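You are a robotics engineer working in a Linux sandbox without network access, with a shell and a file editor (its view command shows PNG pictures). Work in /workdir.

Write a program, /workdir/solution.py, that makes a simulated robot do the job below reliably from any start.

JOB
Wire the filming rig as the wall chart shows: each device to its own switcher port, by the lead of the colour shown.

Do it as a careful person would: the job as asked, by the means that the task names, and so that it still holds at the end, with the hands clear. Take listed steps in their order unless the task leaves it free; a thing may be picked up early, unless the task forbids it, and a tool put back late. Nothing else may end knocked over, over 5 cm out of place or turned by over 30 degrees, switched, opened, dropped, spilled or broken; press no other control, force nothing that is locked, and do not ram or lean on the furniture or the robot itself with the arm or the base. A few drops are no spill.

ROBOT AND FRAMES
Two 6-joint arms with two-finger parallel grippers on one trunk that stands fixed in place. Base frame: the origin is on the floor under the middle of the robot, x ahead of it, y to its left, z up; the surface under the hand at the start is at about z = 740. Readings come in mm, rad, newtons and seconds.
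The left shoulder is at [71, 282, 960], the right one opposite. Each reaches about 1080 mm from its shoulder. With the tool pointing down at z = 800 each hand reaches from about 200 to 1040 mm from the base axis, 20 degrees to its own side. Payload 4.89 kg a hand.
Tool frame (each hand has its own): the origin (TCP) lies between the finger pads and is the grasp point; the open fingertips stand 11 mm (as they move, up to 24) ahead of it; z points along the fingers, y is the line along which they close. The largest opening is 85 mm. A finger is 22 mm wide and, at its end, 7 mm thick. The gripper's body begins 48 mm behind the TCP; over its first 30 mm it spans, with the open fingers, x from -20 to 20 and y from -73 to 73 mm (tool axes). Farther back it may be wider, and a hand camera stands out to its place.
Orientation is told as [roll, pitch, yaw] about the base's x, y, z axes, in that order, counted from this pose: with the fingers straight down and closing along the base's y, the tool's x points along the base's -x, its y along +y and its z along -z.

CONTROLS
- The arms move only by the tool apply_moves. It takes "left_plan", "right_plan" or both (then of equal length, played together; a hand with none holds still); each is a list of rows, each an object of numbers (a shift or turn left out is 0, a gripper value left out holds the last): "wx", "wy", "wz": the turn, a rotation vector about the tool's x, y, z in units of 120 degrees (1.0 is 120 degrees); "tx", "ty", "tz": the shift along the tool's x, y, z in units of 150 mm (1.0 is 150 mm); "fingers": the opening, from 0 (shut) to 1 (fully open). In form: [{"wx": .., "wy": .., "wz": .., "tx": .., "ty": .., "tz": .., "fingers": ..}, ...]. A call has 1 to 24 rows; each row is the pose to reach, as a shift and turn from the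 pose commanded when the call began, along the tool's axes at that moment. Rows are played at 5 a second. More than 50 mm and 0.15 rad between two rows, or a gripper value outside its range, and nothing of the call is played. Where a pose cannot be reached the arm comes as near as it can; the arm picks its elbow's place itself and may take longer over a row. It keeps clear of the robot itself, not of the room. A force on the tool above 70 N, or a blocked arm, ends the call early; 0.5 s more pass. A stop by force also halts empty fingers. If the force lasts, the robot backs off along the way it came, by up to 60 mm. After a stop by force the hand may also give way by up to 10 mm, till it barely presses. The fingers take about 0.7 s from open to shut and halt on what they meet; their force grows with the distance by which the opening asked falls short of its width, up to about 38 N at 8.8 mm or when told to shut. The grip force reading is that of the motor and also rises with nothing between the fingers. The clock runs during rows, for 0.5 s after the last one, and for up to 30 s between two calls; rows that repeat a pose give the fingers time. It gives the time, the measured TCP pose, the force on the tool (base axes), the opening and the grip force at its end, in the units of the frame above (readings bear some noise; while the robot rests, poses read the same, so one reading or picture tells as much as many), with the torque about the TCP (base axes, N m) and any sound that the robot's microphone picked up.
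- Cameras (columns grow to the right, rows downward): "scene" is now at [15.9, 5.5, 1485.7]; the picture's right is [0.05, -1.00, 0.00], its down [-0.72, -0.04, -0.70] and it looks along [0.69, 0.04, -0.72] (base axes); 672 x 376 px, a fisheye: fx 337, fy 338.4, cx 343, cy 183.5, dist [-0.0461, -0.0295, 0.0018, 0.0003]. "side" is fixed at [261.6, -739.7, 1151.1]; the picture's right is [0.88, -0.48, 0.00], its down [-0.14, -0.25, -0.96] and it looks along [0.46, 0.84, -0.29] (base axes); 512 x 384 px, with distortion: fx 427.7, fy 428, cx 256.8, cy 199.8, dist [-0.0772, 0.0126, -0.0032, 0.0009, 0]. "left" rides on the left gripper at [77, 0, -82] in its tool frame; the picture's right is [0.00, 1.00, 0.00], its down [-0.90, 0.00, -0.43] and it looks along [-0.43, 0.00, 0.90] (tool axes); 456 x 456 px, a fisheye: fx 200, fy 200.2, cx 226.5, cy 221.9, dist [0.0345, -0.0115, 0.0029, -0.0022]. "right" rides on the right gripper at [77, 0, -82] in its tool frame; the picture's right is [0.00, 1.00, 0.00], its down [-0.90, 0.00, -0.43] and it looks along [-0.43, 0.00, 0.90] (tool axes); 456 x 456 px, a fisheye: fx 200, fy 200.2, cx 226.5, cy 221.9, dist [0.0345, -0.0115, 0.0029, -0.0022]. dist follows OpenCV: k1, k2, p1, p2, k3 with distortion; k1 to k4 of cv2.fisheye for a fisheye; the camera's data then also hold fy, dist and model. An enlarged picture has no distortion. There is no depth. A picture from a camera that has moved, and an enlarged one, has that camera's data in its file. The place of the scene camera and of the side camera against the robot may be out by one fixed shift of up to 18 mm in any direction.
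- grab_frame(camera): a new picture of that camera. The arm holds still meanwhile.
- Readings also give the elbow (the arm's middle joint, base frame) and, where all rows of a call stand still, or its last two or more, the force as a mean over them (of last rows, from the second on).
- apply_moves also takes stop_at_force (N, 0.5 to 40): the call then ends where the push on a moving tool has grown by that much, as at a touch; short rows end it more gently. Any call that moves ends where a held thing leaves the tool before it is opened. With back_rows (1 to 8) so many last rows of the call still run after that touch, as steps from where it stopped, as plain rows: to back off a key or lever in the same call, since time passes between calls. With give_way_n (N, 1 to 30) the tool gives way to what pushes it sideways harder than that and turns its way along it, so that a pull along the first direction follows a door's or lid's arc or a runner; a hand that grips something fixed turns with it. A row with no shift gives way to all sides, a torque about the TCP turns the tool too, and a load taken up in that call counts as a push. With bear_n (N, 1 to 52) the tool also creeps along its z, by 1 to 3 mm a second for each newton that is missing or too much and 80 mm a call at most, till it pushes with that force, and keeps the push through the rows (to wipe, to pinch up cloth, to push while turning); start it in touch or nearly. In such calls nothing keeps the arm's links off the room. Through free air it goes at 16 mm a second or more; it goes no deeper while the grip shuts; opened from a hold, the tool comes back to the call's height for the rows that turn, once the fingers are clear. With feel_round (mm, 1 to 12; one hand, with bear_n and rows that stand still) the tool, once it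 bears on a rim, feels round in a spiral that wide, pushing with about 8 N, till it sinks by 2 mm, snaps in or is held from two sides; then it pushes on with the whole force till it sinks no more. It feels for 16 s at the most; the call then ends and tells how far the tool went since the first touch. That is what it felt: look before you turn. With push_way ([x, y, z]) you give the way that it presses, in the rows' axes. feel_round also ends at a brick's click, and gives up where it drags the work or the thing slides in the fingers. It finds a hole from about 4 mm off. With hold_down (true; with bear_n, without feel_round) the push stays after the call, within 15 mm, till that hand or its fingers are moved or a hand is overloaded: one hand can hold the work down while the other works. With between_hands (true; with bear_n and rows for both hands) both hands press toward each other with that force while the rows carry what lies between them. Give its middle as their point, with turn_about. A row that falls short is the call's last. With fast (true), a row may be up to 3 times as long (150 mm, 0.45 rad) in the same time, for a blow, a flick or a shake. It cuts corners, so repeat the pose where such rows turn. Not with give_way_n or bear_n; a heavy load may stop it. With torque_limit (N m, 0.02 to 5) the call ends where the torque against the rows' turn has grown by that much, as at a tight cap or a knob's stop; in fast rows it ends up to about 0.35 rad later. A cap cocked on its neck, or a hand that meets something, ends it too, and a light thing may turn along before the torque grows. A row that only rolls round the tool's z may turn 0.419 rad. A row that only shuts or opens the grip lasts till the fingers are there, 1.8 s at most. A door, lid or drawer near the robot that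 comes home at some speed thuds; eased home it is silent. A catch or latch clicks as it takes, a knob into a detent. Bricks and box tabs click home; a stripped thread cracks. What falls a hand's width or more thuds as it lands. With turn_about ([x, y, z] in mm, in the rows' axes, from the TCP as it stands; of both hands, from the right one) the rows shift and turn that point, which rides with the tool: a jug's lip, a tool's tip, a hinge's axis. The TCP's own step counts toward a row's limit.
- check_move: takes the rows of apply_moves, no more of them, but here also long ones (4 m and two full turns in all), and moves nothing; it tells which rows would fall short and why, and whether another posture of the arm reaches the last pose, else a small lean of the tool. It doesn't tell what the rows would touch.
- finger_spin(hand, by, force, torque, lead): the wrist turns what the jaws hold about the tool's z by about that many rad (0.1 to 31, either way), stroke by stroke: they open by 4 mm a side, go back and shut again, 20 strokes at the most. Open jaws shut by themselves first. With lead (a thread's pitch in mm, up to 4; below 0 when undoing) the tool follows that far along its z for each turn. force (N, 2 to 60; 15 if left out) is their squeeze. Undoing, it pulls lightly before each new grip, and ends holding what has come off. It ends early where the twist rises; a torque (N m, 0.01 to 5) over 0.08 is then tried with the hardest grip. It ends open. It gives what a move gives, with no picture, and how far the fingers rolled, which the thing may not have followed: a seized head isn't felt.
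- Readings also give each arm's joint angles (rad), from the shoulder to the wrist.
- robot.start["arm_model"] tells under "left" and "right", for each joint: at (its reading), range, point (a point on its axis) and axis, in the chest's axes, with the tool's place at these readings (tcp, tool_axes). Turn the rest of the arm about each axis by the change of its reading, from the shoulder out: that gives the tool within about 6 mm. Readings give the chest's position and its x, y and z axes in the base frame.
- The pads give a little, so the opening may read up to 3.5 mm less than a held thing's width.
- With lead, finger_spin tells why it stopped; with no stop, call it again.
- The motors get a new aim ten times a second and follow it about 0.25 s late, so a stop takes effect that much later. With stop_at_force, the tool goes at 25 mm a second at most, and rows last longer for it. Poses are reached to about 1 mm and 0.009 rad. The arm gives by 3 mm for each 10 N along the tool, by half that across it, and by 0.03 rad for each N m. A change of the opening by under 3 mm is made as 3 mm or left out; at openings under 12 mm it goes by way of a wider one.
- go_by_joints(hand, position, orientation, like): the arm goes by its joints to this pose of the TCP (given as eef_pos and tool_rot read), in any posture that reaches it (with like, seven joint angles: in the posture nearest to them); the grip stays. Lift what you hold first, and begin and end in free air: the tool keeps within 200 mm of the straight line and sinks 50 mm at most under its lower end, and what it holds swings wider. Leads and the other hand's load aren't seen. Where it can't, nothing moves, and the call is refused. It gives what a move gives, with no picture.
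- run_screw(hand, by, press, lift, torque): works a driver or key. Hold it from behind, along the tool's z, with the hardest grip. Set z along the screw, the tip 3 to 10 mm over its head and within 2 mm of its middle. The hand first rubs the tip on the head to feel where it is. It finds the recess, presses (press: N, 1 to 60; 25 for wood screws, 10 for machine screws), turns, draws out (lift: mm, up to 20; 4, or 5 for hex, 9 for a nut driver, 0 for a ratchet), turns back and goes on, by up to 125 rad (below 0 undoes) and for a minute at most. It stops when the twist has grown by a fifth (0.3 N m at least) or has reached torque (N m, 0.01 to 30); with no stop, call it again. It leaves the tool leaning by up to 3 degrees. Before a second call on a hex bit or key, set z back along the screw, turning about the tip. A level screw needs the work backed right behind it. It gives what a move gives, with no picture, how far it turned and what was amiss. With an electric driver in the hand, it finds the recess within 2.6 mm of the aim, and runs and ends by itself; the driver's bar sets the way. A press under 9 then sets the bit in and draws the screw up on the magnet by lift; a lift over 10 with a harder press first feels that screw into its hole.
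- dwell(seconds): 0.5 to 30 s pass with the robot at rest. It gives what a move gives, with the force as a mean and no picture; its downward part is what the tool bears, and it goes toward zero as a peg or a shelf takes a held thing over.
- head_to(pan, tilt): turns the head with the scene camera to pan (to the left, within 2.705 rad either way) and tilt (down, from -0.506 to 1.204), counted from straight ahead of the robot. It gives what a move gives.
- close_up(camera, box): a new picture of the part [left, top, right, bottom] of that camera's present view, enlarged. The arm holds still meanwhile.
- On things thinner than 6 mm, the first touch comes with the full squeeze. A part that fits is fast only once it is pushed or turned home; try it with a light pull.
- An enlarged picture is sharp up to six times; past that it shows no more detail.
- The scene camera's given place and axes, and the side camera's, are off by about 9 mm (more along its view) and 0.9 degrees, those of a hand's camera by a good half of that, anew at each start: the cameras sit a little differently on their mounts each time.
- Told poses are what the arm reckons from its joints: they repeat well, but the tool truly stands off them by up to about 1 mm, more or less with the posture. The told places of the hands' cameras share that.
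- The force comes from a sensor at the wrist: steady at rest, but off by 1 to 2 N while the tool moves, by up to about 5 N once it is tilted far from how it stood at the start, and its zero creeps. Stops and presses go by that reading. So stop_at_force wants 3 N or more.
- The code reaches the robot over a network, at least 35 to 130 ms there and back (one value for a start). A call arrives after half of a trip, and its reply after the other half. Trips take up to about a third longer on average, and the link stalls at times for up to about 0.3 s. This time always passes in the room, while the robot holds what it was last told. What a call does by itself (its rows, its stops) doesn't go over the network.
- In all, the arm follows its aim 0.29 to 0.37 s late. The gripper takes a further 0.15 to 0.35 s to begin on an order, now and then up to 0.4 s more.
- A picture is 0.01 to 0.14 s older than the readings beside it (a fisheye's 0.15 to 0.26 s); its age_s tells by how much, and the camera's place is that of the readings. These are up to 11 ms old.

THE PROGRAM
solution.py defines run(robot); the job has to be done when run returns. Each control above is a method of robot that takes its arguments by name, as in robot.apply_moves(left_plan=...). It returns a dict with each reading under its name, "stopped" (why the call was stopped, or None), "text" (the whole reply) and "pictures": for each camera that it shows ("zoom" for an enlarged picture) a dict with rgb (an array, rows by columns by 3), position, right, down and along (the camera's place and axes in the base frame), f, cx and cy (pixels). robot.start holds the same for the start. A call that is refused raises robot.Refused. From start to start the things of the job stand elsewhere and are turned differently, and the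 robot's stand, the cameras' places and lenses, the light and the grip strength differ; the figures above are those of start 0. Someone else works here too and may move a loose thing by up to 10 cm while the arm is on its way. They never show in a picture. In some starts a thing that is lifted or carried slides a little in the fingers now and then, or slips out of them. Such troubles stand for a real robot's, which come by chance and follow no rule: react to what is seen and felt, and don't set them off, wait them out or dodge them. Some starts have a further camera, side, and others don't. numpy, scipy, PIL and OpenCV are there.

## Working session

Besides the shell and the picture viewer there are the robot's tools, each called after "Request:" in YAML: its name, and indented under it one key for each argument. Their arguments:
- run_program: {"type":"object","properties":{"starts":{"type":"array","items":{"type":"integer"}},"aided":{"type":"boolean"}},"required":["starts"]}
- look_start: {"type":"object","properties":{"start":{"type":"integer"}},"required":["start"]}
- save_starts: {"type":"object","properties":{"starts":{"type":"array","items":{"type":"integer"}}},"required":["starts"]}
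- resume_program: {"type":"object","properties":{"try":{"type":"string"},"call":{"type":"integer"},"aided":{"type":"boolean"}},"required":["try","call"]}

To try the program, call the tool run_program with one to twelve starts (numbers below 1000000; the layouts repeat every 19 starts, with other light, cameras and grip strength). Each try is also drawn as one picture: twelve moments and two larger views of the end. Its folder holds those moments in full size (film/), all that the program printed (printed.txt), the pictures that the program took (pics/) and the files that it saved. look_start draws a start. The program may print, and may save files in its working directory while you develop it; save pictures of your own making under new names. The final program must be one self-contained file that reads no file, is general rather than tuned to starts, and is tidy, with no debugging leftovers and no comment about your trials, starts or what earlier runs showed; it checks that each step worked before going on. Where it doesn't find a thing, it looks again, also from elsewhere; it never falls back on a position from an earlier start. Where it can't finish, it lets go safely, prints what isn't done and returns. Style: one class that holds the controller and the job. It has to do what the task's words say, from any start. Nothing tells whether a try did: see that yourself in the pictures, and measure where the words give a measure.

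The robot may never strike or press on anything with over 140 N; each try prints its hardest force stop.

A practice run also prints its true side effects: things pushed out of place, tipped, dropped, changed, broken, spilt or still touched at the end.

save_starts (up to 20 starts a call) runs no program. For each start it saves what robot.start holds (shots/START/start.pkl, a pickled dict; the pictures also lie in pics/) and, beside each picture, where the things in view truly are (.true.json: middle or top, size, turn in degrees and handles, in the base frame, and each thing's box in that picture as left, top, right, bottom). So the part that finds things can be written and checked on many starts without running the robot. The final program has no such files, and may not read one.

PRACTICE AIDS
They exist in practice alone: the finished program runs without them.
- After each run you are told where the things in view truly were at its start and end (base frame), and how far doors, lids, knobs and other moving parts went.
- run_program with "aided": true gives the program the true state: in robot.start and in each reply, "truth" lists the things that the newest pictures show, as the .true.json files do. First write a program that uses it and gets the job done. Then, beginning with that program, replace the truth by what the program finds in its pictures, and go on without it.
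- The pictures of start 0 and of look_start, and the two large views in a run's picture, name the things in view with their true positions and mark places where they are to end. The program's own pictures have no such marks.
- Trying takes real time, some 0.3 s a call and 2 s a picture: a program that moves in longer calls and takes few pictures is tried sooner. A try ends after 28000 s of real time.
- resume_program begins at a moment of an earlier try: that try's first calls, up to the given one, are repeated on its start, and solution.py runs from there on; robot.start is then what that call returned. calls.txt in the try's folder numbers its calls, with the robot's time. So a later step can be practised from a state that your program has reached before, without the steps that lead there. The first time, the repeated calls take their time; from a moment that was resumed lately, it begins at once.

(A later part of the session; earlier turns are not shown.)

View /workdir/runs/011_start1/film.png

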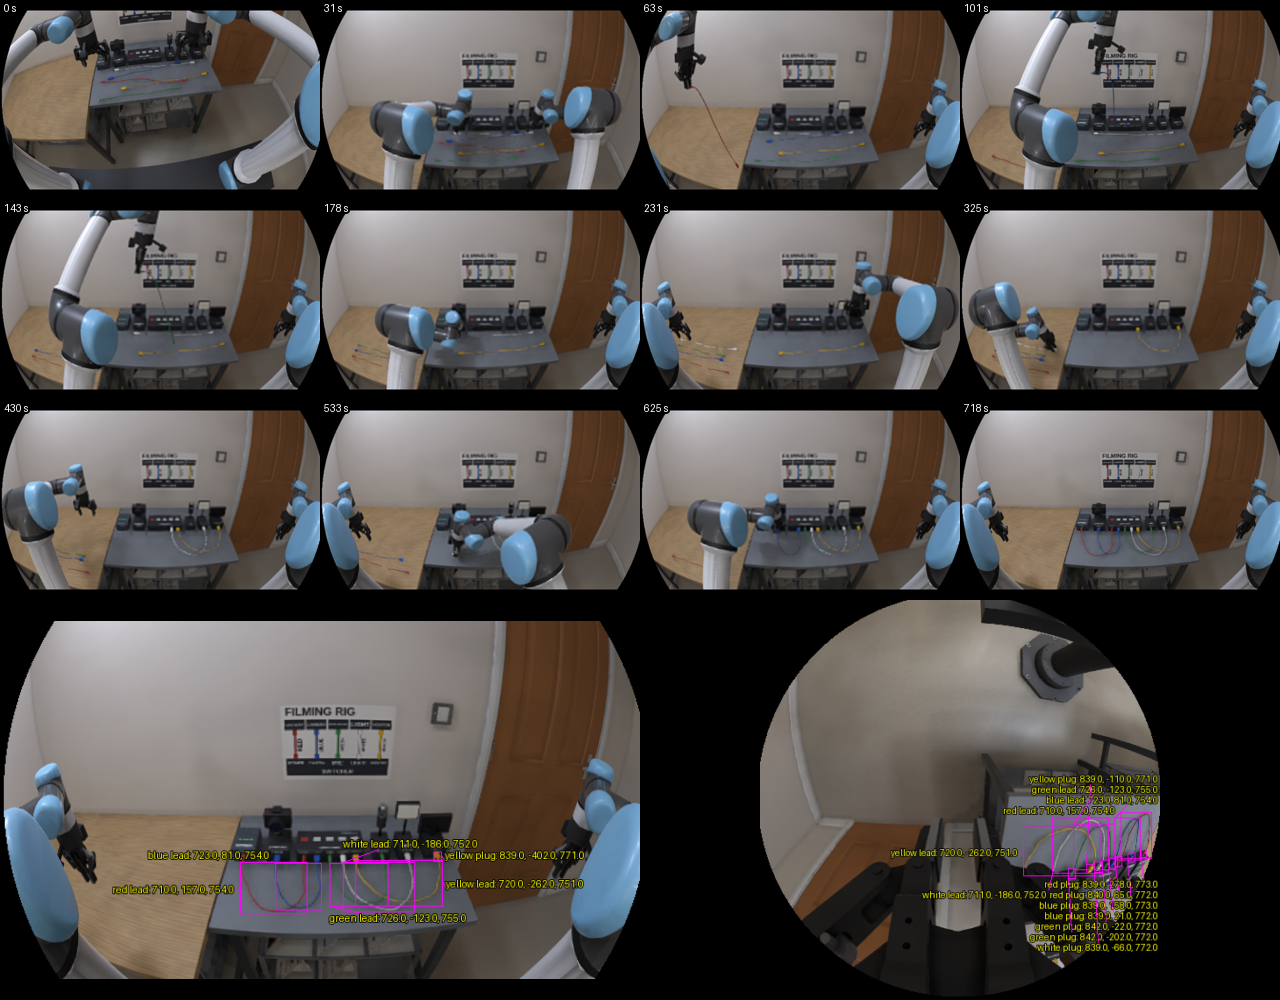

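```bash
cd /workdir && grep -hE "take" runs/011_start{1,7}/dbg.txt | cut -c1-150 | sed 's/  */ /g'; echo; grep -E "aim|push| at |eased|WIRE|grip" runs/011_start9/dbg.txt | sed 's/  */ /g' | sed -n '5,200p' | cut -c1-110 | sed -E 's/([0-9]\.[0-9]{2})[0-9]/\1/g' | head -120
```

```text
[54 51s] take red left [-126.22 287.055 6. ] 78.552 1.0 5 True short 2.294 [-1.199 -0.204 4.5 ]
[84 94s] take blue left [-103.173 231.06 6. ] 98.27 1.0 5 True short 2.212 [-2. 0.093 5.6 ]
[114 136s] take green left [-270.298 284.749 6. ] 92.012 1.0 5 True short 2.094 [-1.201 0.296 7. ]
[152 189s] take white left [-67.321 199.289 6. ] 90.505 1.0 5 True short 2.185 [-0.298 -0.501 3.5 ]
[188 239s] take yellow right [-156.682 -375.83 6. ] -84.655 1.0 5 True short 2.412 [-0.602 0.598 6.8 ]
[214 285s] take yellow right [-202.164 55.879 6. ] 90.944 1.0 5 True short 2.512 [-1.499 -0.305 7.1 ]
[240 325s] take white left [-201.255 453.82 6. ] -91.982 1.0 5 True short 2.085 [-1.195 -1.404 7. ]
[252 352s] take white right [-199.815 59.79 6. ] -89.661 1.0 5 True short 2.485 [-1.695 -1.406 7.2 ]
[279 401s] take white right [-202.742 163.209 6. ] 87.574 1.0 5 True short 2.385 [0.099 0.3 6.1 ]
[304 440s] take green left [-266.397 524.411 6. ] -93.047 1.0 5 True short 7.294 [ 0.503 -0.798 1.9 ]
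[315 456s] take green left [-266.017 524.356 6. ] -92.955 1.0 5 True short 2.194 [-0.889 -3.303 7.4 ]
[327 483s] take green right [-200.564 60.731 6. ] -90.197 1.0 5 True short 2.494 [-1.599 -0.405 6.8 ]
[355 533s] take green right [-216.595 178.813 6. ] 87.759 1.0 5 True short 2.394 [-0.201 0.299 5.4 ]
[382 575s] take blue left [-299.814 527.091 6. ] -89.294 1.0 5 True short 2.112 [-0.692 -2.502 7.9 ]
[407 614s] take blue left [-253.194 384.865 6. ] 99.87 1.0 5 True short 2.012 [-0.599 -0.402 5.6 ]
[433 651s] take red left [-387.493 454.683 6. ] -93.121 1.0 5 True short 2.294 [-1.895 -1.606 8.2 ]
[459 690s] take red left [-291.553 491.839 6. ] 94.249 1.0 5 True short 1.994 [-0.097 -0.8 6.6 ]
[54 47s] take green left [-267.627 107.335 6. ] 95.85 1.0 5 True short 2.394 [-1. -0.104 8. ]
[92 98s] take white left [-58.122 256.54 6. ] 82.849 1 4 False short 0.079 [-0.199 -0.201 0.6 ]
[121 136s] take red left [-72.215 154.168 6. ] 84.863 1.0 5 True short 2.094 [-1.301 0.194 6.6 ]
[151 176s] take blue left [-73.07 320.685 6. ] 89.457 1.0 5 True short 2.212 [-1.297 -0.606 6.9 ]
[187 224s] take yellow right [-255.996 -364.491 6. ] -86.287 1.0 5 True short 2.012 [-1.598 -0.507 8.2 ]
[212 260s] take yellow left [-216.336 54.387 6. ] 92.785 1.0 5 True short 2.212 [-1.2 0.095 5.8 ]
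[237 295s] take white left [-181.921 456.049 6. ] -89.401 1.0 5 True short 2.185 [-1.499 -0.207 8.8 ]
[263 333s] take white left [-193.102 168.28 6. ] 87.732 1.0 5 True short 2.285 [-1.999 -0.309 5.9 ]
[288 366s] take green left [-267.699 525.353 6. ] -92.695 1.0 5 True short 2.194 [-1.397 -0.806 5.7 ]
[316 407s] take green left [-225.969 177.633 6. ] 86.744 1.0 5 True short 2.294 [-1.2 0.095 5.4 ]
[342 442s] take blue left [-328.477 527.908 6. ] -93.037 1.0 5 True short 2.212 [-1.491 -2.107 9. ]
[367 477s] take blue left [-250.42 390.505 6. ] 100.607 1.0 5 True short 2.212 [-0.797 -0.803 6.5 ]
[392 510s] take red left [-370.472 455.1 6. ] -90.175 1.0 5 True short 2.494 [-0.503 0.798 0.3 ]
[403 524s] take red left [-370.259 455.053 6. ] -90.35 1.0 5 True short 2.194 [-0.6 0.097 0.1 ]
[414 540s] take red left [-370.628 455.466 6. ] -90.301 1.0 5 True short 2.194 [0.198 0.401 0.8 ]
[425 555s] take red left [-370.447 455.168 6. ] -90.133 1.0 5 True short 2.294 [-0.302 0.499 0.4 ]
[436 570s] take red left [-370.277 455.154 6. ] -90.1 1.0 5 True short 2.394 [-0.103 0.8 0.5 ]
[447 584s] take red left [-370.426 455.03 6. ] -90.349 1.0 5 True short 2.394 [-1.097 -0.805 6.9 ]
[473 620s] take red left [-290.133 495.388 6. ] 95.985 1.0 5 True short 2.294 [-1.093 -1.705 5.8 ]

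[169 193s] WIRE yellow
[181 212s] grip 20.0 [-6.05 -0. 19.88] [-5.96 0. 19.99] 0.31 [0.79 0.80 0.9 ]
[184 218s] aim [-0. 1.44 0.06] [0.07 1.44 0.01 ]
[186 220s] aim [-0. 1.45 -0.01] [-0.01 1.45 -0.00]
[189 223s] at [-4.23 0.75 -0.20] [0.2 0.1 0.4]
[190 225s] push [1.60 0.45 0.24] [-12.59 -0.72 3.6 ] [-0.00 -0.20 0.00] False
[191 226s] push [3.92 0.40 0.25] [-20.3 -0.24 4.6 ] [ 0.00 -0.20 -0.00] False
[192 228s] push [8.18 0.52 0.10] [-22.29 -1.75 4.1 ] [-0.00 -0.21 0.00] True
[193 229s] eased [ 8.12 0.53 -0.12] [-3.90 0.69 1.8 ]
[207 249s] grip 20.0 [-5.36 -0. 20.08] [-5.96 0. 19.99] 0.51 [ 0.2 -0.2 0.3]
[210 254s] aim [-0. 3.54 -0.52] [-0.57 3.54 -0.07]
[212 256s] aim [-0. 3.33 -0.43] [-0.46 3.33 -0.05]
[215 259s] at [-3.51 0.54 -0.06] [-0.5 -0.00 0. ]
[216 261s] push [ 1.88 0.31 -0.08] [-12.10 1.57 2.6 ] [-0.00 -0.20 0. ] False
[217 262s] push [ 5.78 -0.21 -0.06] [-13.30 1.97 3.2 ] [-0. -0.20 0. ] True
[218 263s] eased [ 7.10 -0.18 -0.30] [-2.49 -1.50 1.2 ]
[220 266s] WIRE white
[231 281s] grip 17.2 [-6.11 -0. 20.11] [-5.98 0. 20.08] 0.48 [-0.50 0.69 1. ]
[235 292s] aim [0. 0.67 1.77] [1.95 0.67 0.27]
[237 294s] aim [0. 0.54 1.93] [2.07 0.54 0.26]
[240 297s] at [-3.44 -0.76 0.00] [-0.4 -0.10 -0.1 ]
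[241 299s] push [ 2.41 -0.41 0.29] [-11.70 3.07 1.8 ] [ 0.00 -0.20 -0.00] False
[242 300s] push [ 4.59 -0.36 0.11] [-18.41 4.65 2.3 ] [ 0.00 -0.20 0. ] False
[243 302s] push [ 9.23 -0.12 0.02] [-19.71 4.95 3. ] [-0.00 -0.20 0.00] True
[244 303s] eased [ 9.23 -0.06 -0.11] [-2.19 -1.90 0.3 ]
[257 320s] grip 16.8 [-6.47 0. 20.51] [-5.98 0. 20.08] 0.58 [-0.4 -0.00 0.4 ]
[260 325s] aim [ 0. 2.68 -0.54] [-0.59 2.68 -0.07]
[262 327s] aim [ 0. 2.87 -0.27] [-0.29 2.87 -0.03]
[265 330s] at [-3.92 0.14 0.13] [-0.40 0.39 0.3 ]
[266 332s] push [ 2.17 -0.33 1.49] [-10.10 0.77 3.3 ] [ 0.00 -0.20 0.00] False
[267 333s] push [ 3.90 -0.47 1.64] [-22.00 2.55 5.6 ] [-0. -0.19 0.00] False
[268 335s] push [ 5.20 -0.27 1.08 ] [-29.80 1.23 4.4 ] [ 0.00 -0.20 -0.00] False
[269 336s] push [ 9.09 -0.30 -0.06] [-33.70 3.92 3.4 ] [-0.00 -0.21 0.00] True
[270 337s] eased [ 9.44 -0.32 -0.41] [-2.79 -2.90 -2.9 ]
[272 340s] WIRE green
[283 355s] grip 12.0 [-6.67 0. 20.10] [-6.00 0. 20.16] 0.39 [-0.00 0.8 0.9 ]
[287 366s] aim [-0. 0.84 1.39] [1.54 0.84 0.22 ]
[289 367s] aim [-0. 0.78 2.17] [2.37 0.78 0.31]
[292 371s] at [-3.02 -0.42 -0.09] [-0.70 0.49 0.6 ]
[293 372s] push [ 4.89 0.04 -0.12] [-3.70 1.89 0.6 ] [ 0.00 -0.20 0. ] False
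[294 374s] push [ 8.99 -0.05 -0.42] [-4.50 1.19 1.4 ] [ 0.00 -0.20 -0.00] False
[295 375s] push [11.28 -0.03 0.21] [-13.20 2.57 3.1 ] [-0.00 -0.19 0.00] False
[296 377s] push [15.53 0.13 -0.04] [-14.30 2.56 1.8 ] [-0. -0.20 0.00] True
[297 378s] eased [15.53 0.27 -0.37] [-6.50 1.08 0.5 ]
[310 394s] grip 12.0 [-6.09 0. 19.70] [-6.00 0. 20.16] 0.49 [0.1 0.1 0.2]
[313 400s] aim [-0. 2.19 -0.23] [-0.25 2.19 -0.03]
[315 402s] aim [-0. 2.05 -0.12] [-0.13 2.05 -0.01]
[318 405s] at [-3.55 -0.33 -0.18] [-1.10 0.49 -0.2 ]
[319 407s] push [ 0.51 0.32 -0.35] [-14.10 0.66 3.9 ] [ 0.00 -0.19 -0.00] False
[320 408s] eased [ 0.48 0.17 -0.94] [-4.7 -0.21 0. ]
[324 412s] at [-3.84 -0.67 -0.28] [-0.2 0.1 0.4]
[325 414s] push [ 0.55 -0.66 -0.84] [-13.90 0.86 2.2 ] [ 0. -0.19 -0.00] False
[326 415s] eased [ 0.70 -0.67 -1.23] [-5.6 0.18 -0.2 ]
[330 420s] at [-3.41 0.96 0.15] [-0.30 0.29 0.3 ]
[331 422s] push [ 0.65 0.77 -0.27] [-15.20 1.16 3.2 ] [ 0.00 -0.19 -0.00] False
[332 423s] eased [ 0.52 0.84 -0.63] [-3.1 0.19 -1.1 ]
[336 427s] at [-3.35 -0.20 -0.08] [-0.50 0.39 0.1 ]
[337 429s] push [ 0.75 -0.59 -0.97] [-18.10 1.86 3. ] [ 0.00 -0.19 0.00] False
[338 430s] eased [ 0.66 -0.21 -0.48] [-1. 0.09 -0.1 ]
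[342 434s] at [-3.40 -0.24 0.39] [-1.00 0.69 0.2 ]
[343 436s] push [ 0.75 -0.12 -0.14] [-13.20 1.37 1.9 ] [ 0.00 -0.19 -0.00] False
[344 437s] eased [ 0.77 -0.55 -0.72 ] [-3.1 0.09 0. ]
[348 442s] at [-3.60 -0.33 0.49] [-0.60 0.49 0.3 ]
[349 444s] push [ 4.67 -0.15 -0.28] [-4.49 -0.41 1.3 ] [ 0. -0.21 -0.00] False
[350 445s] push [ 8.89 -0.24 -0.10] [-8.20 0.28 1.5 ] [-0. -0.20 -0.00] False
[351 446s] push [11.47 0.01 -0.14] [-13.70 0.76 2.8 ] [ 0.00 -0.2 0. ] False
[352 448s] push [14.73 -0.15 -0.12] [-18.40 0.65 1.8 ] [-0.00 -0.20 0.00] True
[353 449s] eased [14.72 -0.16 -0.00] [-4.79 -0.31 0.8 ]
[355 452s] WIRE blue
[365 464s] grip 20.8 [-1.29 0. 22.5 ] [-1. 0. 22.32] 0.0 [-1. 0.19 0.9 ]
[377 484s] grip 20.0 [-6.05 -0. 19.98] [-5.96 0. 19.99] 0.41 [-0.60 0.59 1.1 ]
[381 493s] aim [0. 1.29 0.35] [0.38 1.29 0.05]
[383 495s] aim [0. 1.59 0.12] [0.13 1.59 0.01]
[386 498s] at [-3.63 0.25 -0.39] [-0.60 0.59 0.4 ]
[387 500s] push [ 2.22 -0.15 0.12] [-13.10 0.37 3.8 ] [ 0.00 -0.20 -0.00] False
[388 501s] push [ 5.68 -0.44 0.44] [-13.50 1.07 1.9 ] [-0.00 -0.20 0. ] False
[389 503s] push [ 7.58 -0.38 0.24] [-23.10 1.54 4.4 ] [ 0. -0.20 0.00] True
[390 504s] eased [ 7.60 -0.42 -0.05] [-3.7 -0.20 -0.2 ]
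[403 521s] grip 20.0 [-5.61 0. 19.98] [-5.96 0. 19.99] 0.31 [ 0.2 -0.2 0. ]
[406 527s] aim [0. 0.67 1.03] [1.13 0.67 0.15]
[408 528s] aim [0. 0.40 0.84] [0.90 0.40 0.11]
[411 532s] at [-3.56 -0.15 0.37] [-0.40 0.39 0. ]
[412 534s] push [2.51 0.03 0.61] [-10.30 0.87 2.2 ] [ 0.00 -0.19 -0.00] False
[413 535s] push [ 7.09 -0.12 0.29] [-11.40 1.17 2.1 ] [-0.00 -0.21 0.00] True
[414 536s] eased [7.53 0.16 0.13] [-4.30 0.99 0.2 ]
[416 539s] WIRE red
[427 553s] grip 11.5 [-5.94 0. 19.80] [-6.00 0. 20.16] 0.39 [-0.40 0.89 0.8 ]
[431 562s] aim [0. 1.07 0.33] [0.36 1.07 0.05 ]
[433 563s] aim [0. 0.96 0.31 ] [0.33 0.96 0.04]
[436 567s] at [-3.98 -0.27 -0.13] [-0.50 0.49 0.3 ]
[437 568s] push [ 3.67 -0.02 0.22] [-5.50 0.88 1.9 ] [ 0.00 -0.20 0. ] False
[438 570s] push [ 6.01 -0.03 0.30] [-14.60 0.76 3.4 ] [-0.00 -0.20 0.00] False
[439 571s] push [10.25 -0.1 0.24] [-17.60 0.96 3.6 ] [ 0. -0.20 0.00] True
[440 572s] eased [10.18 0.06 0.01] [-2.80 0.39 0.7 ]
[452 587s] grip 11.5 [-0.96 0. 21.8 ] [-1. 0. 22.49] 0.0 [-0.10 0.4 0.5 ]
[464 607s] grip 12.0 [-5.65 -0. 20.30] [-6.00 0. 20.16] 0.49 [0.19 0.6 0. ]
[467 612s] aim [-0. 1.18 1.03] [1.13 1.18 0.15]
[469 614s] aim [-0. 1.3 1.03] [1.11 1.3 0.13]
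[472 617s] at [-3.53 0.23 0.03] [-0.30 0.39 0.5 ]
[473 619s] push [ 4.62 -0.28 -0.04] [-3.6 -0.20 0. ] [ 0.00 -0.20 0.00] False
[474 620s] push [ 8.36 -0.17 0.13] [-8.3 0.08 2.2 ] [ 0.00 -0.20 0.00] False
[475 622s] push [10.86 -0.19 0.11] [-15.90 0.26 3.5 ] [-0.00 -0.20 -0.00] True
[476 623s] eased [10.75 -0.18 -0.35] [-1.69 -0.90 -0.7 ]
```

```bash
cd /workdir && cat build.sh && wc -l src/*.py && cat src/a_head.py
```

```text
cd /workdir && cat src/a_head.py src/b_plugs.py src/c_class.py src/d_skills.py src/e_job.py src/z_dev.py ${1:-src/x_exp.py} > solution.py && python -m py_compile solution.py
  245 src/a_head.py
  135 src/b_plugs.py
  215 src/c_class.py
  233 src/d_skills.py
   97 src/e_job.py
    4 src/x_exp.py
   44 src/z_dev.py
  973 total
"""Wire the filming rig as its wall chart shows.

The leads are first drawn off the bench, topmost first, and laid side by side on the side
table, so that no wired lead comes to lie over a loose one. Then they are fetched and plugged
in one by one. Every plug is aimed with the hand's camera and pushed until it snaps home.

Lengths are in mm. The rig's frame has its origin on the bench under the switcher's middle
port, x into the devices, y to the left and z up. A pose is [x, y, z, roll, pitch, yaw].
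"""
from collections import namedtuple

import cv2
import numpy as np
from scipy import ndimage
from scipy.optimize import least_squares, minimize
from scipy.spatial.transform import Rotation

HANDS = ("left", "right")
COLOURS = ("red", "blue", "green", "white", "yellow")
# A colour's hue, how far it may stray, and its least saturation.
HUES = {"red": (1, 13, 0.4), "blue": (222, 20, 0.42), "green": (127, 30, 0.27), "yellow": (46, 13, 0.42)}

# A connector: whether it is round, its port's rim (width, height), its plug's width and tip length.
Kind = namedtuple("Kind", "round rim width tip")
KINDS = (
    Kind(True, (7.2, 7.2), 12.0, 10.0),
    Kind(True, (5.2, 5.2), 12.0, 14.0),
    Kind(False, (15.9, 6.3), 20.0, 9.0),
    Kind(False, (13.9, 6.3), 17.0, 9.0),
)
BODY, THICK, SLEEVE, CORD = 30.0, 12.0, 10.0, 4.5
PORT_HEIGHT, PORT_PITCH = 32.0, 44.0
BUTTON_SETBACK, BUTTON_HEIGHT = 59.0, 61.0
SURFACE = 740.0
BENCH_FRONT, BENCH_RIGHT, BENCH_LEFT = -304.0, -452.0, 368.0

TOOL_DOWN = np.diag([-1.0, 1.0, -1.0])
FULL_OPENING = 85.0
ROW_SHIFT, ROW_TURN, MAX_ROWS = 40.0, 0.14, 24
ARM_BASES = {"left": (60.0, 420.0), "right": (60.0, -420.0)}
WRIST_LENGTH, ARM_REACH = 242.0, 885.0
LEAN = 0.21
STIFFNESS_AHEAD, STIFFNESS_ASIDE, FIRMEST_PUSH = 3.1, 6.7, 54.0
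LANES = (-140.0, -200.0, -260.0, -320.0, -380.0)
LANE_START, LANE_END, HANGING = 460.0, 980.0, 555.0

# A picture without distortion; the columns of axes are its right, down and along.
View = namedtuple("View", "rgb origin axes focal centre")
Port = namedtuple("Port", "place kind")
# The leads seen from above: a mask for each colour over a level grid of points, and the camera's place.
Survey = namedtuple("Survey", "masks points step eye")
# The middle of a plug's body and the direction in which its tip points.
Plug = namedtuple("Plug", "place heading")
# How a hand holds a plug: the TCP's offset from it, the tool's lean and twist against it, the table's
# height as felt, and whether the plug sits squarely enough to be plugged in.
Hold = namedtuple("Hold", "hand offset lean twist table square")


class Setback(Exception):
    """A step did not work."""


def vec(*values):
    return np.array(values, float)


def turn(roll=0.0, pitch=0.0, yaw=0.0):
    return Rotation.from_euler("xyz", [roll, pitch, yaw]).as_matrix()


def wrapped(angle):
    return (angle + np.pi) % (2 * np.pi) - np.pi


def tool_axes(pose):
    return turn(*pose[3:]) @ TOOL_DOWN


def tool_pose(place, axes):
    return np.r_[place, Rotation.from_matrix(axes @ TOOL_DOWN).as_euler("xyz")]


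def raised(pose, x=0.0, y=0.0, z=0.0):
    return pose + vec(x, y, z, 0, 0, 0)


def project(view, points):
    local = (np.asarray(points, float) - view.origin) @ view.axes
    return view.centre + view.focal * local[..., :2] / local[..., 2:]


def back_project(view, pixel, axis, level):
    """The point seen at a pixel whose coordinate on the given axis is level."""
    ray = view.axes @ np.r_[(pixel - view.centre) / view.focal, 1.0]
    return view.origin + ray * (level - view.origin[axis]) / ray[axis]


def remounted(view, mount):
    """The view with its camera shifted and turned on its mount."""
    return view._replace(origin=view.origin + view.axes @ mount[:3],
                         axes=view.axes @ Rotation.from_rotvec(mount[3:]).as_matrix())


def grid(xs, ys, zs):
    """Points of a plane; one coordinate is a number, the other two run down and across."""
    lines = [np.atleast_1d(np.asarray(v, float)) for v in (xs, ys, zs)]
    points = np.stack(np.meshgrid(*lines, indexing="ij"), -1)
    return points[0].swapaxes(0, 1) if len(lines[0]) == 1 else points[:, :, 0]


def resample(view, points):
    """The picture's colours at a grid of points, and which of the points it shows."""
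    pixels = project(view, points).astype(np.float32)
    shown = ((pixels >= 0) & (pixels <= vec(*view.rgb.shape[1::-1]) - 1)).all(-1)
    return cv2.remap(view.rgb, pixels, None, cv2.INTER_CUBIC, borderMode=cv2.BORDER_REPLICATE), shown


def corners(xs, ys, zs):
    return np.array([(x, y, z) for x in xs for y in ys for z in zs], float)


def hue_masks(rgb):
    hue, saturation, value = cv2.split(cv2.cvtColor(rgb.astype(np.float32), cv2.COLOR_RGB2HSV))
    masks = {name: (abs((hue - middle + 180) % 360 - 180) < span) & (saturation > least) & (value > 28)
             for name, (middle, span, least) in HUES.items()}
    wooden = hue + 30 * saturation < 55
    return dict(masks, yellow=masks["yellow"] & ~wooden)


def find_switcher(view):
    """Place and yaw of the switcher's middle port from its row of buttons, or None."""
    step = 2.0
    points = grid(np.arange(550, 1150, step), np.arange(-450, 550, step), BUTTON_HEIGHT)
    rgb, _ = resample(view, points)
    bright = np.log(rgb.max(2).astype(np.float32) + 20)
    offsets = grid(np.arange(-30, 31, step), np.arange(-112, 113, step), 0)
    best = (0.6, None)
    for yaw in np.radians(np.arange(-20, 21, 2)):
        x, y, _ = np.moveaxis(offsets @ turn(yaw=yaw), -1, 0)
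        buttons = (abs(x) < 9) & (abs((y + PORT_PITCH / 2) % PORT_PITCH - PORT_PITCH / 2) < 11)
        scores = cv2.matchTemplate(bright, buttons.astype(np.float32), cv2.TM_CCOEFF_NORMED)
        row, column = np.unravel_index(scores.argmax(), scores.shape)
        if scores.max() > best[0]:
            middle = points[row + offsets.shape[0] // 2, column + offsets.shape[1] // 2]
            best = (scores.max(), (middle - turn(yaw=yaw) @ vec(BUTTON_SETBACK, 0, BUTTON_HEIGHT), yaw))
    return best[1]


def read_chart(view, wall):
    """The leads' colours in the chart's columns from left to right, or None."""
    rgb, _ = resample(view, grid(wall, np.arange(400, -400, -1.5), np.arange(700, 150, -1.5)))
    bars = {}
    for name, mask in hue_masks(rgb).items():
        _, _, stats, _ = cv2.connectedComponentsWithStats(mask.astype(np.uint8))
        upright = [s for s in stats[1:] if 40 < s[3] < 150 and s[2] < 0.3 * s[3]]
        if not upright:
            return None
        left, top, width, height, _ = max(upright, key=lambda s: s[3])
        bars[name] = (left + width / 2, top + height)
    foot = int(np.median([bottom for _, bottom in bars.values()]))
    grey = rgb.max(2)
    bands, _ = ndimage.label(grey[foot + 3:foot + 45] < 0.5 * np.median(grey[foot - 40:foot]))
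    if not bands.any():
        return None
    band = np.nonzero((bands == np.bincount(bands[bands > 0]).argmax()).any(0))[0]
    columns = {int(np.floor(len(COLOURS) * (x - band[0]) / len(band))): name for name, (x, _) in bars.items()}
    order = [columns.get(index, "white") for index in range(len(COLOURS))]
    return order if sorted(order) == sorted(COLOURS) else None


def match_rims(view, depth, ys, zs, kinds, step):
    """How well a port's rim fits at each point of a stretch of front face, for each kind."""
    pad = int(10 / step)
    points = grid(depth, np.arange(ys[0] / step - pad, ys[1] / step + pad) * step,
                  np.arange(zs[0] / step - pad, zs[1] / step + pad) * step)
    rgb, _ = resample(view, points)
    grey = cv2.GaussianBlur(rgb.min(2).astype(np.float32), (0, 0), 0.8)
    ridges = cv2.morphologyEx(grey, cv2.MORPH_TOPHAT, np.ones((int(1.8 / step) | 1,) * 2))
    spread = max(0.3, 1.1 * np.linalg.norm(points.mean((0, 1)) - view.origin) / view.focal)
    scores = []
    for kind in kinds:
        half = np.array(kind.rim) / 2
        across, down = ((half + 1.8) / step).astype(int)
        y, z = np.meshgrid(np.arange(-across, across + 1) * step, np.arange(-down, down + 1) * step)
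        off = np.hypot(y, z) - half[0] if kind.round else np.maximum(abs(y) - half[0], abs(z) - half[1])
        outline = np.exp(-0.5 * (off / spread) ** 2).astype(np.float32)
        window = ridges[pad - down:len(ridges) - pad + down, pad - across:ridges.shape[1] - pad + across]
        scores.append(cv2.matchTemplate(window, outline, cv2.TM_CCOEFF_NORMED))
    return np.array(scores), points[pad:-pad, pad:-pad]


def scan_ports(view, ys, depths):
    """The ports on a stretch of the front faces, as (score, port)."""
    found = []
    for depth in depths:
        scores, points = match_rims(view, depth, ys, (PORT_HEIGHT - 5, PORT_HEIGHT + 5), KINDS, 0.2)
        peaks = (scores > 0.72) & (scores == ndimage.maximum_filter(scores, (9, 15, 15)))
        for index, row, column in zip(*np.nonzero(peaks)):
            place = back_project(view, project(view, points[row, column]), 2, PORT_HEIGHT)
            found.append((scores[index, row, column], Port(place, KINDS[index])))
    return found


def row_of_ports(found):
    """The best straight row among scored ports, from left to right; lettering does not line up so."""
    found = sorted(found, key=lambda item: -item[0])
    best = (0, [])
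    for _, anchor in found[:8]:
        for slope in np.arange(-0.3, 0.31, 0.015):
            total, row = 0, []
            for score, port in found:
                x, y, _ = port.place - anchor.place
                if abs(x - slope * y) < 6 and all(abs(port.place[1] - p.place[1]) > PORT_PITCH / 2 for p in row):
                    total, row = total + score ** 2, row + [port]
            best = max(best, (total, row), key=lambda item: item[0])
    return sorted(best[1], key=lambda port: -port.place[1])


def spot_port(view, port, reach, least=0.7):
    """The pixel at the middle of a port that lies within reach of where it is expected, or None."""
    x, y, z = port.place
    step = 0.125
    scores, points = match_rims(view, x, (y - reach, y + reach), (z - reach, z + reach), [port.kind], step)
    score = scores[0]
    row, column = np.add(np.unravel_index(score[1:-1, 1:-1].argmax(), np.subtract(score.shape, 2)), 1)
    if score[row, column] < least:
        return None

    def vertex(a, b, c):
        return np.clip(0.5 * (a - c) / min(a - 2 * b + c, -1e-6), -1, 1) * step

    shift = vec(0, vertex(*score[row, column - 1:column + 2]), vertex(*score[row - 1:row + 2, column]))
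    return project(view, points[row, column] + shift)


def fit_mount(sightings, guess):
    """A hand camera's error on its mount and a port's place, from sightings (view, pixel) of it."""
    def misfit(values):
        errors = [project(remounted(view, values[:6]), values[6:]) - pixel for view, pixel in sightings]
        return np.concatenate(errors + [values[:3] / 5, values[3:6] * 100, (values[6:] - guess) / 10])

    values = np.r_[np.zeros(6), guess]
    for loss in ("linear", "soft_l1", "cauchy"):
        values = least_squares(misfit, values, loss=loss, f_scale=3, x_scale=[1, 1, 1, .01, .01, .01, 1, 1, 1]).x
    return values[:6], values[6:]
```

```bash
cd /workdir && cat src/b_plugs.py
```

```text
def lead_masks(rgb, step):
    """Where each lead's colour shows; white is what is grey and brighter than the table round it."""
    low, high = rgb.min(2).astype(np.float32), rgb.max(2).astype(np.float32)
    stride = int(round(4 / step))
    table = cv2.resize(ndimage.percentile_filter(low[::stride, ::stride], 65, 19), low.shape[::-1])
    table = np.maximum(table, 0.8 * np.median(low))
    return dict(hue_masks(rgb), white=(low > 1.3 * table) & (low > 0.78 * high))


def disc(radius, step):
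    return cv2.getStructuringElement(cv2.MORPH_ELLIPSE, (2 * int(round(radius / step)) + 1,) * 2)


def plug_parts(kind):
    """Corner points of a plug's body, its sleeve and the start of its cord; x runs to the tip."""
    angles = np.radians(np.arange(15, 360, 30))
    circle = np.column_stack([np.cos(angles), np.sin(angles)])
    section = circle * THICK / 2
    if not kind.round:
        section = circle * 1.5 + np.sign(circle) * vec(kind.width / 2 - 1.5, THICK / 2 - 1.5)
    end, tail = BODY / 2, BODY / 2 + SLEEVE
    parts = (((end - 0.3, section), (0.3 - end, section)), ((-end, circle * 4.2), (-tail, circle * 3)),
             ((-tail, circle * CORD / 2), (-tail - 8, circle * CORD / 2)))
    return [np.array([(x, y, z) for x, ring in part for y, z in ring]) for part in parts]


def fit_plug(survey, mask, kind, middle):
    """The plug near a pixel whose outline best covers the mask, and how well it does (at most 1)."""
    reach = int(48 / survey.step)
    first = np.maximum(np.array(middle, int) - reach, 0)
    window = mask[first[0]:first[0] + 2 * reach, first[1]:first[1] + 2 * reach].astype(np.float32)
    gain = 2 * cv2.GaussianBlur(window, (0, 0), 1.0) - 1
    corner, parts = survey.points[tuple(first)], plug_parts(kind)

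    def outline(values):
        canvas = np.zeros(gain.shape, np.uint8)
        cos, sin = np.cos(values[2] / 20), np.sin(values[2] / 20)
        for part in parts:
            flat = part[:, :2] @ np.array([[cos, sin], [-sin, cos]]) + values[:2] - survey.eye[:2]
            height = survey.eye[2] - corner[2]
            seen = survey.eye[:2] + flat * height / (height - part[:, 2:])
            pixels = np.round((seen - corner[:2])[:, ::-1] / survey.step * 16).astype(np.int32)
            cv2.fillConvexPoly(canvas, cv2.convexHull(pixels), 255, cv2.LINE_AA, 4)
        return canvas

    def loss(values):
        return -float((outline(values) * gain).sum())

    def improve(values, size):
        simplex = values + size * np.vstack([np.zeros(3), np.eye(3)])
        return minimize(loss, values, method="Nelder-Mead",
                        options=dict(initial_simplex=simplex, xatol=0.08, fatol=np.inf))

    centre = survey.points[tuple(np.array(middle, int))][:2]
    guesses = sorted((np.r_[centre, 20 * heading] for heading in np.radians(np.arange(0, 360, 15))), key=loss)
    reverse = min((guess for guess in guesses if np.cos((guess[2] - guesses[0][2]) / 20) < 0), key=loss)
    best = min((improve(guess, 2.5) for guess in (guesses[0], reverse)), key=lambda fit: fit.fun)
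    x, y, heading = best.x
    return Plug(vec(x, y, corner[2]), wrapped(heading / 20)), -best.fun / outline(best.x).sum()


def find_plugs(survey, colour, kind):
    """The plugs of one colour in a survey, from left to right."""
    mask = survey.masks[colour]
    filled = cv2.morphologyEx(mask.astype(np.uint8), cv2.MORPH_CLOSE, disc(3, survey.step))
    cores = cv2.erode(filled, disc(4, survey.step), borderValue=0)
    _, _, stats, middles = cv2.connectedComponentsWithStats(cores)
    blobs = [middle[::-1] for area, middle in zip(stats[1:, 4] * survey.step ** 2, middles[1:]) if 25 < area < 1100]
    fits = sorted((fit_plug(survey, mask, kind, middle) for middle in blobs), key=lambda fit: -fit[1])
    plugs = []
    for plug, quality in fits:
        dbg("   fit", colour, plug.place, np.degrees(plug.heading), quality) if VERBOSE else None
        if quality > 0.3 and all(np.linalg.norm(plug.place - other.place) > THICK for other in plugs):
            plugs.append(plug)
    return sorted(plugs[:2], key=lambda plug: -plug.place[1])


def pieces(survey, colour):
    """Into how many stretches a lead is cut by what lies over it."""
    joined = cv2.dilate(survey.masks[colour].astype(np.uint8), disc(1, survey.step))
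    areas = cv2.connectedComponentsWithStats(joined)[2][1:, 4] * survey.step ** 2
    return int((areas > 350).sum())


def on_table(points):
    x, y = points[..., 0], points[..., 1]
    return (y > BENCH_LEFT) | ((x > BENCH_FRONT) & (x < -3) & (y > BENCH_RIGHT))


def fingertip(opening):
    """How far the fingertips stand ahead of the TCP; they move on an arc."""
    return np.sqrt(57.15 ** 2 - (opening / 2 - 5.5) ** 2) - 33.15


def holding(hold, place, heading):
    """The tool's pose that brings a held plug to a place and heading."""
    return np.r_[place + turn(yaw=heading) @ hold.offset, 0, -hold.lean, wrapped(heading + hold.twist)]


def plan_grasp(survey, colour, kind, plug):
    """Where along a plug the fingers have room, with what margin, and whether nothing else is near."""
    others = np.any([mask for name, mask in survey.masks.items() if name != colour], 0).astype(np.uint8)
    others = cv2.morphologyEx(others, cv2.MORPH_OPEN, disc(1, survey.step))
    bulky = cv2.morphologyEx(others, cv2.MORPH_OPEN, disc(3.6, survey.step)) > 0
    along, across, _ = np.moveaxis((survey.points - plug.place) @ turn(yaw=plug.heading), -1, 0)
    aside = abs(across) - kind.width / 2
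    for margin in (5, 3):
        if (others[(along > -22) & (along < 14) & (aside < margin + 9)] > 0).sum() * survey.step ** 2 < 6:
            return 1.0, margin, True

    def blocked(option):
        back, margin = option
        return bulky[(abs(along + back) < 13) & (aside > margin - 1) & (aside < margin + 9)].sum()

    return *min(((back, margin) for back in (1, 7, -5, 13, 19) for margin in (4, 2)), key=blocked), False


def clear_spot(survey, colour, wish):
    """The place nearest to a wished one where a plug would lie free of the other leads."""
    points = survey.points
    if not points[0, 0, 1] < wish[1] < points[0, -1, 1]:
        return wish
    taken = np.any([mask for name, mask in survey.masks.items() if name != colour], 0).astype(np.uint8)
    taken = (cv2.morphologyEx(taken, cv2.MORPH_OPEN, disc(1, survey.step)) > 0) | ~on_table(points)
    room = ndimage.distance_transform_edt(~taken) * survey.step
    cost = np.linalg.norm(points[..., :2] - wish, axis=-1) + 20 * np.maximum(42 - room, 0)
    cost += 20 * np.maximum(points[..., 0] + 100, 0)
    return points[np.unravel_index(cost.argmin(), cost.shape)][:2]


def hemmed_in(plug):
    """Whether a plug lies so near the devices that the knuckles would meet them."""
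    return plug.place[1] < BENCH_LEFT + 20 and -plug.place[0] < 51 * abs(np.sin(plug.heading)) + 8 * abs(np.cos(plug.heading))
```

```bash
cd /workdir && cat src/c_class.py
```

```text
class Rigger:
    """The controller and the job."""

    def __init__(self, robot):
        self.robot = robot
        self.state = robot.start
        self.origin, self.heading = vec(0, 0, SURFACE), np.eye(3)
        self.mount = {name: np.zeros(6) for name in HANDS + ("scene",)}
        self.lens = {name: self.lens_of(name, robot.start) for name in self.mount}
        self.ports = {}
        self.seated = {colour: [] for colour in COLOURS}
        self.held = None

    # Readings and moves

    def rebase(self, place, yaw):
        self.origin = self.origin + self.heading @ place
        self.heading = self.heading @ turn(yaw=yaw)

    def to_rig(self, point):
        return (np.array(point) - self.origin) @ self.heading

    def pose(self, hand):
        axes = self.heading.T @ turn(*self.state[hand + "_tool_rot"]) @ TOOL_DOWN
        return tool_pose(self.to_rig(self.state[hand + "_eef_pos"]), axes)

    def force(self, hand):
        return np.array(self.state[hand + "_force"]) @ self.heading

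    def opening(self, hand):
        return self.state[hand + "_gripper_width"]

    def play(self, paths, openings=None, **options):
        """Play poses for one or both hands, as steps from where they stand; tells why they stopped."""
        plans = {}
        for hand, path in paths.items():
            start = self.pose(hand)
            axes = tool_axes(start)
            rows = []
            for pose in path:
                shift = (pose[:3] - start[:3]) @ axes / 150
                spin = Rotation.from_matrix(axes.T @ tool_axes(pose)).as_rotvec() / np.radians(120)
                rows.append(dict(zip(("tx", "ty", "tz", "wx", "wy", "wz"), np.r_[shift, spin].tolist())))
                if openings and hand in openings:
                    rows[-1]["fingers"] = float(np.clip(openings[hand] / FULL_OPENING, 0, 1))
            plans[hand + "_plan"] = rows
        self.state = self.robot.apply_moves(**plans, **options)
        return self.state["stopped"]

    def path(self, hand, waypoints, step):
        poses, last = [], self.pose(hand)
        for pose in waypoints:
            count = max(np.linalg.norm(pose[:3] - last[:3]) / step, np.linalg.norm(pose[3:] - last[3:]) / ROW_TURN)
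            poses += list(np.linspace(last, pose, max(int(np.ceil(count)), 1) + 1)[1:])
            last = pose
        return poses

    def move_both(self, routes, step=ROW_SHIFT, rest=0, openings=None, **options):
        """Take hands through their waypoints together and rest for some rows at the end."""
        paths = {hand: self.path(hand, waypoints, step) for hand, waypoints in routes.items()}
        count = max(map(len, paths.values())) + rest
        paths = {hand: path + path[-1:] * (count - len(path)) for hand, path in paths.items()}
        size = int(np.ceil(count / np.ceil(count / MAX_ROWS)))
        for first in range(0, count, size):
            parts = {hand: path[first:first + size] for hand, path in paths.items()}
            stopped = self.play(parts, openings, **options)
            if stopped:
                return stopped
        return None

    def move(self, hand, *waypoints, opening=None, **options):
        openings = None if opening is None else {hand: opening}
        return self.move_both({hand: waypoints}, openings=openings, **options)

    def grip(self, hand, opening):
        self.play({hand: [self.pose(hand)]}, {hand: opening})
        return self.opening(hand)

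    # Pictures

    def lens_of(self, camera, reply):
        """A camera's data, with its place and axes told against what carries it."""
        data = reply["pictures"][camera]
        place, axes = self.carrier(camera)
        view = np.column_stack([data["right"], data["down"], data["along"]])
        return dict(data, place=(data["position"] - place) @ axes, axes=axes.T @ view)

    def carrier(self, camera):
        if camera == "scene":
            return np.zeros(3), np.eye(3)
        return np.array(self.state[camera + "_eef_pos"]), turn(*self.state[camera + "_tool_rot"]) @ TOOL_DOWN

    def zoom(self, camera, points):
        """An enlarged picture that shows the points, with its camera's place as told."""
        lens, mount = self.lens[camera], self.mount[camera]
        place, axes = self.carrier(camera)
        local = ((self.origin + points @ self.heading.T - place) @ axes - lens["place"]) @ lens["axes"]
        local = Rotation.from_rotvec(-mount[3:]).apply(local - mount[:3])
        radius = np.maximum(np.hypot(local[:, 0], local[:, 1]), 1e-6)
        angle = np.arctan2(radius, local[:, 2])
        angle *= np.polyval(np.r_[lens["dist"][3::-1], 1], angle ** 2)
        pixels = vec(lens["cx"], lens["cy"]) + lens["f"] * local[:, :2] * (angle / radius)[:, None]
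        size = vec(*lens["rgb"].shape[1::-1])
        low = np.clip(pixels.min(0) - 3, 0, size - 40)
        high = np.clip(pixels.max(0) + 4, low + 40, size)
        data = self.robot.close_up(camera=camera, box=[int(v) for v in np.r_[low, high]])["pictures"]["zoom"]
        axes = self.heading.T @ np.column_stack([data["right"], data["down"], data["along"]])
        return View(np.ascontiguousarray(data["rgb"]), self.to_rig(data["position"]), axes, data["f"],
                    vec(data["cx"], data["cy"]))

    def look(self, camera, points):
        return remounted(self.zoom(camera, points), self.mount[camera])

    def turn_head(self, pan, tilt):
        self.state = self.robot.head_to(pan=pan, tilt=tilt)
        self.lens["scene"] = self.lens_of("scene", self.robot.grab_frame(camera="scene"))

    # Getting to know the rig

    def rest_pose(self, hand):
        """A pose beside the bench, clear of the other arm and of the head's view."""
        place = self.to_rig(vec(450, 600 if hand == "left" else -600, SURFACE + 290))
        return np.r_[place, 0, 0, 0]

    def find_rig(self):
        """Find the switcher with the head's camera and read the chart above it."""
        self.move_both({hand: [self.rest_pose(hand)] for hand in HANDS}, openings=dict.fromkeys(HANDS, FULL_OPENING))
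        looks = ((0.0, 0.55), (0.25, 0.65), (-0.25, 0.65), (0.0, 0.35))
        for pan, tilt in looks:
            self.turn_head(pan, tilt)
            found = find_switcher(self.look("scene", corners((650, 1050), (-380, 480), (BUTTON_HEIGHT,))))
            if found:
                break
        else:
            raise Setback("the switcher was not found")
        self.rebase(*found)
        wall = 290.0
        for pan, tilt in looks:
            colours = read_chart(self.look("scene", corners((wall,), (-380, 380), (180, 680))), wall)
            if colours:
                return colours
            self.turn_head(pan, tilt - 0.2)
        raise Setback("the chart could not be read")

    def survey_ports(self, colours):
        """Find all ports and pair each device's with the switcher's, in the chart's order."""
        for back, lean in ((0, 0.5), (25, 0.6), (-15, 0.45)):
            stance = vec(-92 - back, 0, 135, 0, -lean, 0)
            self.move_both({"left": [stance], "right": [raised(stance, y=-300)]}, rest=1)
            row = self.scan("left", (-130, 130), np.arange(-42, 43, 7))
            if len(row) == len(colours):
                break
        else:
            raise Setback("the switcher's ports were not found")
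        across = row[0].place - row[-1].place
        self.rebase(np.mean([port.place for port in row], 0) * vec(1, 1, 0), np.arctan2(-across[0], across[1]))
        for back, lean in ((0, 0.5), (25, 0.6), (-15, 0.45)):
            stance = vec(-80 - back, 0, 125, 0, -lean, 0)
            self.move_both({"left": [raised(stance, y=130)], "right": [raised(stance, y=-290)]}, rest=1)
            views = {"left": self.strips("left", (-115, 370)), "right": self.strips("right", (-450, -125))}
            ports = self.ports_in(views, np.arange(-18, 19, 6))
            if len(ports) == 2 * len(colours):
                break
        else:
            raise Setback("not all ports were found")
        flat = [port for port in ports if not port.kind.round]
        targets = self.calibrate({hand: min(flat, key=lambda port: abs(port.place[1] - y))
                                  for hand, y in zip(HANDS, (130, -290))})
        ports = self.ports_in(views, np.mean([port.place[0] for port in targets.values()]) + vec(-6, 0, 6))
        slope, offset = np.polyfit([port.place[1] for port in ports], [port.place[0] for port in ports], 1)
        self.rebase(vec(offset, 0, 0), -np.arctan(slope))
        ports = [Port((port.place - vec(offset, 0, 0)) @ turn(yaw=-np.arctan(slope)), port.kind) for port in ports]
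        own = [port for port in ports if abs(port.place[1]) < 2.5 * PORT_PITCH]
        devices = [port for port in ports if abs(port.place[1]) >= 2.5 * PORT_PITCH]
        if len(own) != len(colours) or [port.kind for port in own] != [port.kind for port in devices]:
            raise Setback("the devices' ports do not match the switcher's")
        self.ports = {colour: sorted(pair, key=lambda port: -port.place[1])
                      for colour, pair in zip(colours, zip(own, devices))}

    def strips(self, hand, ys):
        """Enlarged pictures of a stretch of the front faces, as (view, stretch)."""
        cuts = np.linspace(*ys, int(np.ceil((ys[1] - ys[0]) / 130)) + 1)
        return [(self.zoom(hand, corners((-20, 20), (a - 18, b + 18), (PORT_HEIGHT,))), (a - 3, b + 3))
                for a, b in zip(cuts, cuts[1:])]

    def ports_in(self, views, depths):
        return [port for hand, strips in views.items() for port in row_of_ports(
            [item for view, ys in strips for item in scan_ports(remounted(view, self.mount[hand]), ys, depths)])]

    def scan(self, hand, ys, depths):
        return self.ports_in({hand: self.strips(hand, ys)}, depths)

    def calibrate(self, targets):
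        """Measure how the hands' cameras sit on their mounts by looking at a port from all round."""
        stances = ((-75, 0, 35, 0, -0.5, 0), (-75, 0, 70, 0, 0.1, 0), (-65, 40, 50, 0, -0.2, -0.7),
                   (-70, 0, 60, 0.35, -0.2, 0), (-60, 0, 45, 0, 0, 0), (-70, 0, 60, -0.35, -0.2, 0),
                   (-65, -40, 50, 0, -0.2, 0.7), (-110, 0, 55, 0, -0.2, 0))
        views = {hand: [] for hand in targets}
        for stance in stances:
            self.move_both({hand: [raised(vec(*stance), *port.place)] for hand, port in targets.items()}, rest=2)
            for hand, port in targets.items():
                views[hand].append(self.zoom(hand, port.place + corners((0,), (-36, 36), (-25, 25))))
        placed = {}
        for hand, port in targets.items():
            for reach, least in ((20, 0.6), (8, 0.7), (3, 0.8)):
                pixels = [spot_port(remounted(view, self.mount[hand]), port, reach, least) for view in views[hand]]
                sightings = [(view, pixel) for view, pixel in zip(views[hand], pixels) if pixel is not None]
                if len(sightings) < 5:
                    raise Setback("the hands' cameras could not be calibrated")
                self.mount[hand], place = fit_mount(sightings, port.place)
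                port = placed[hand] = port._replace(place=place)
            dbg("calib", hand, len(sightings), self.mount[hand], place)
        return placed
```

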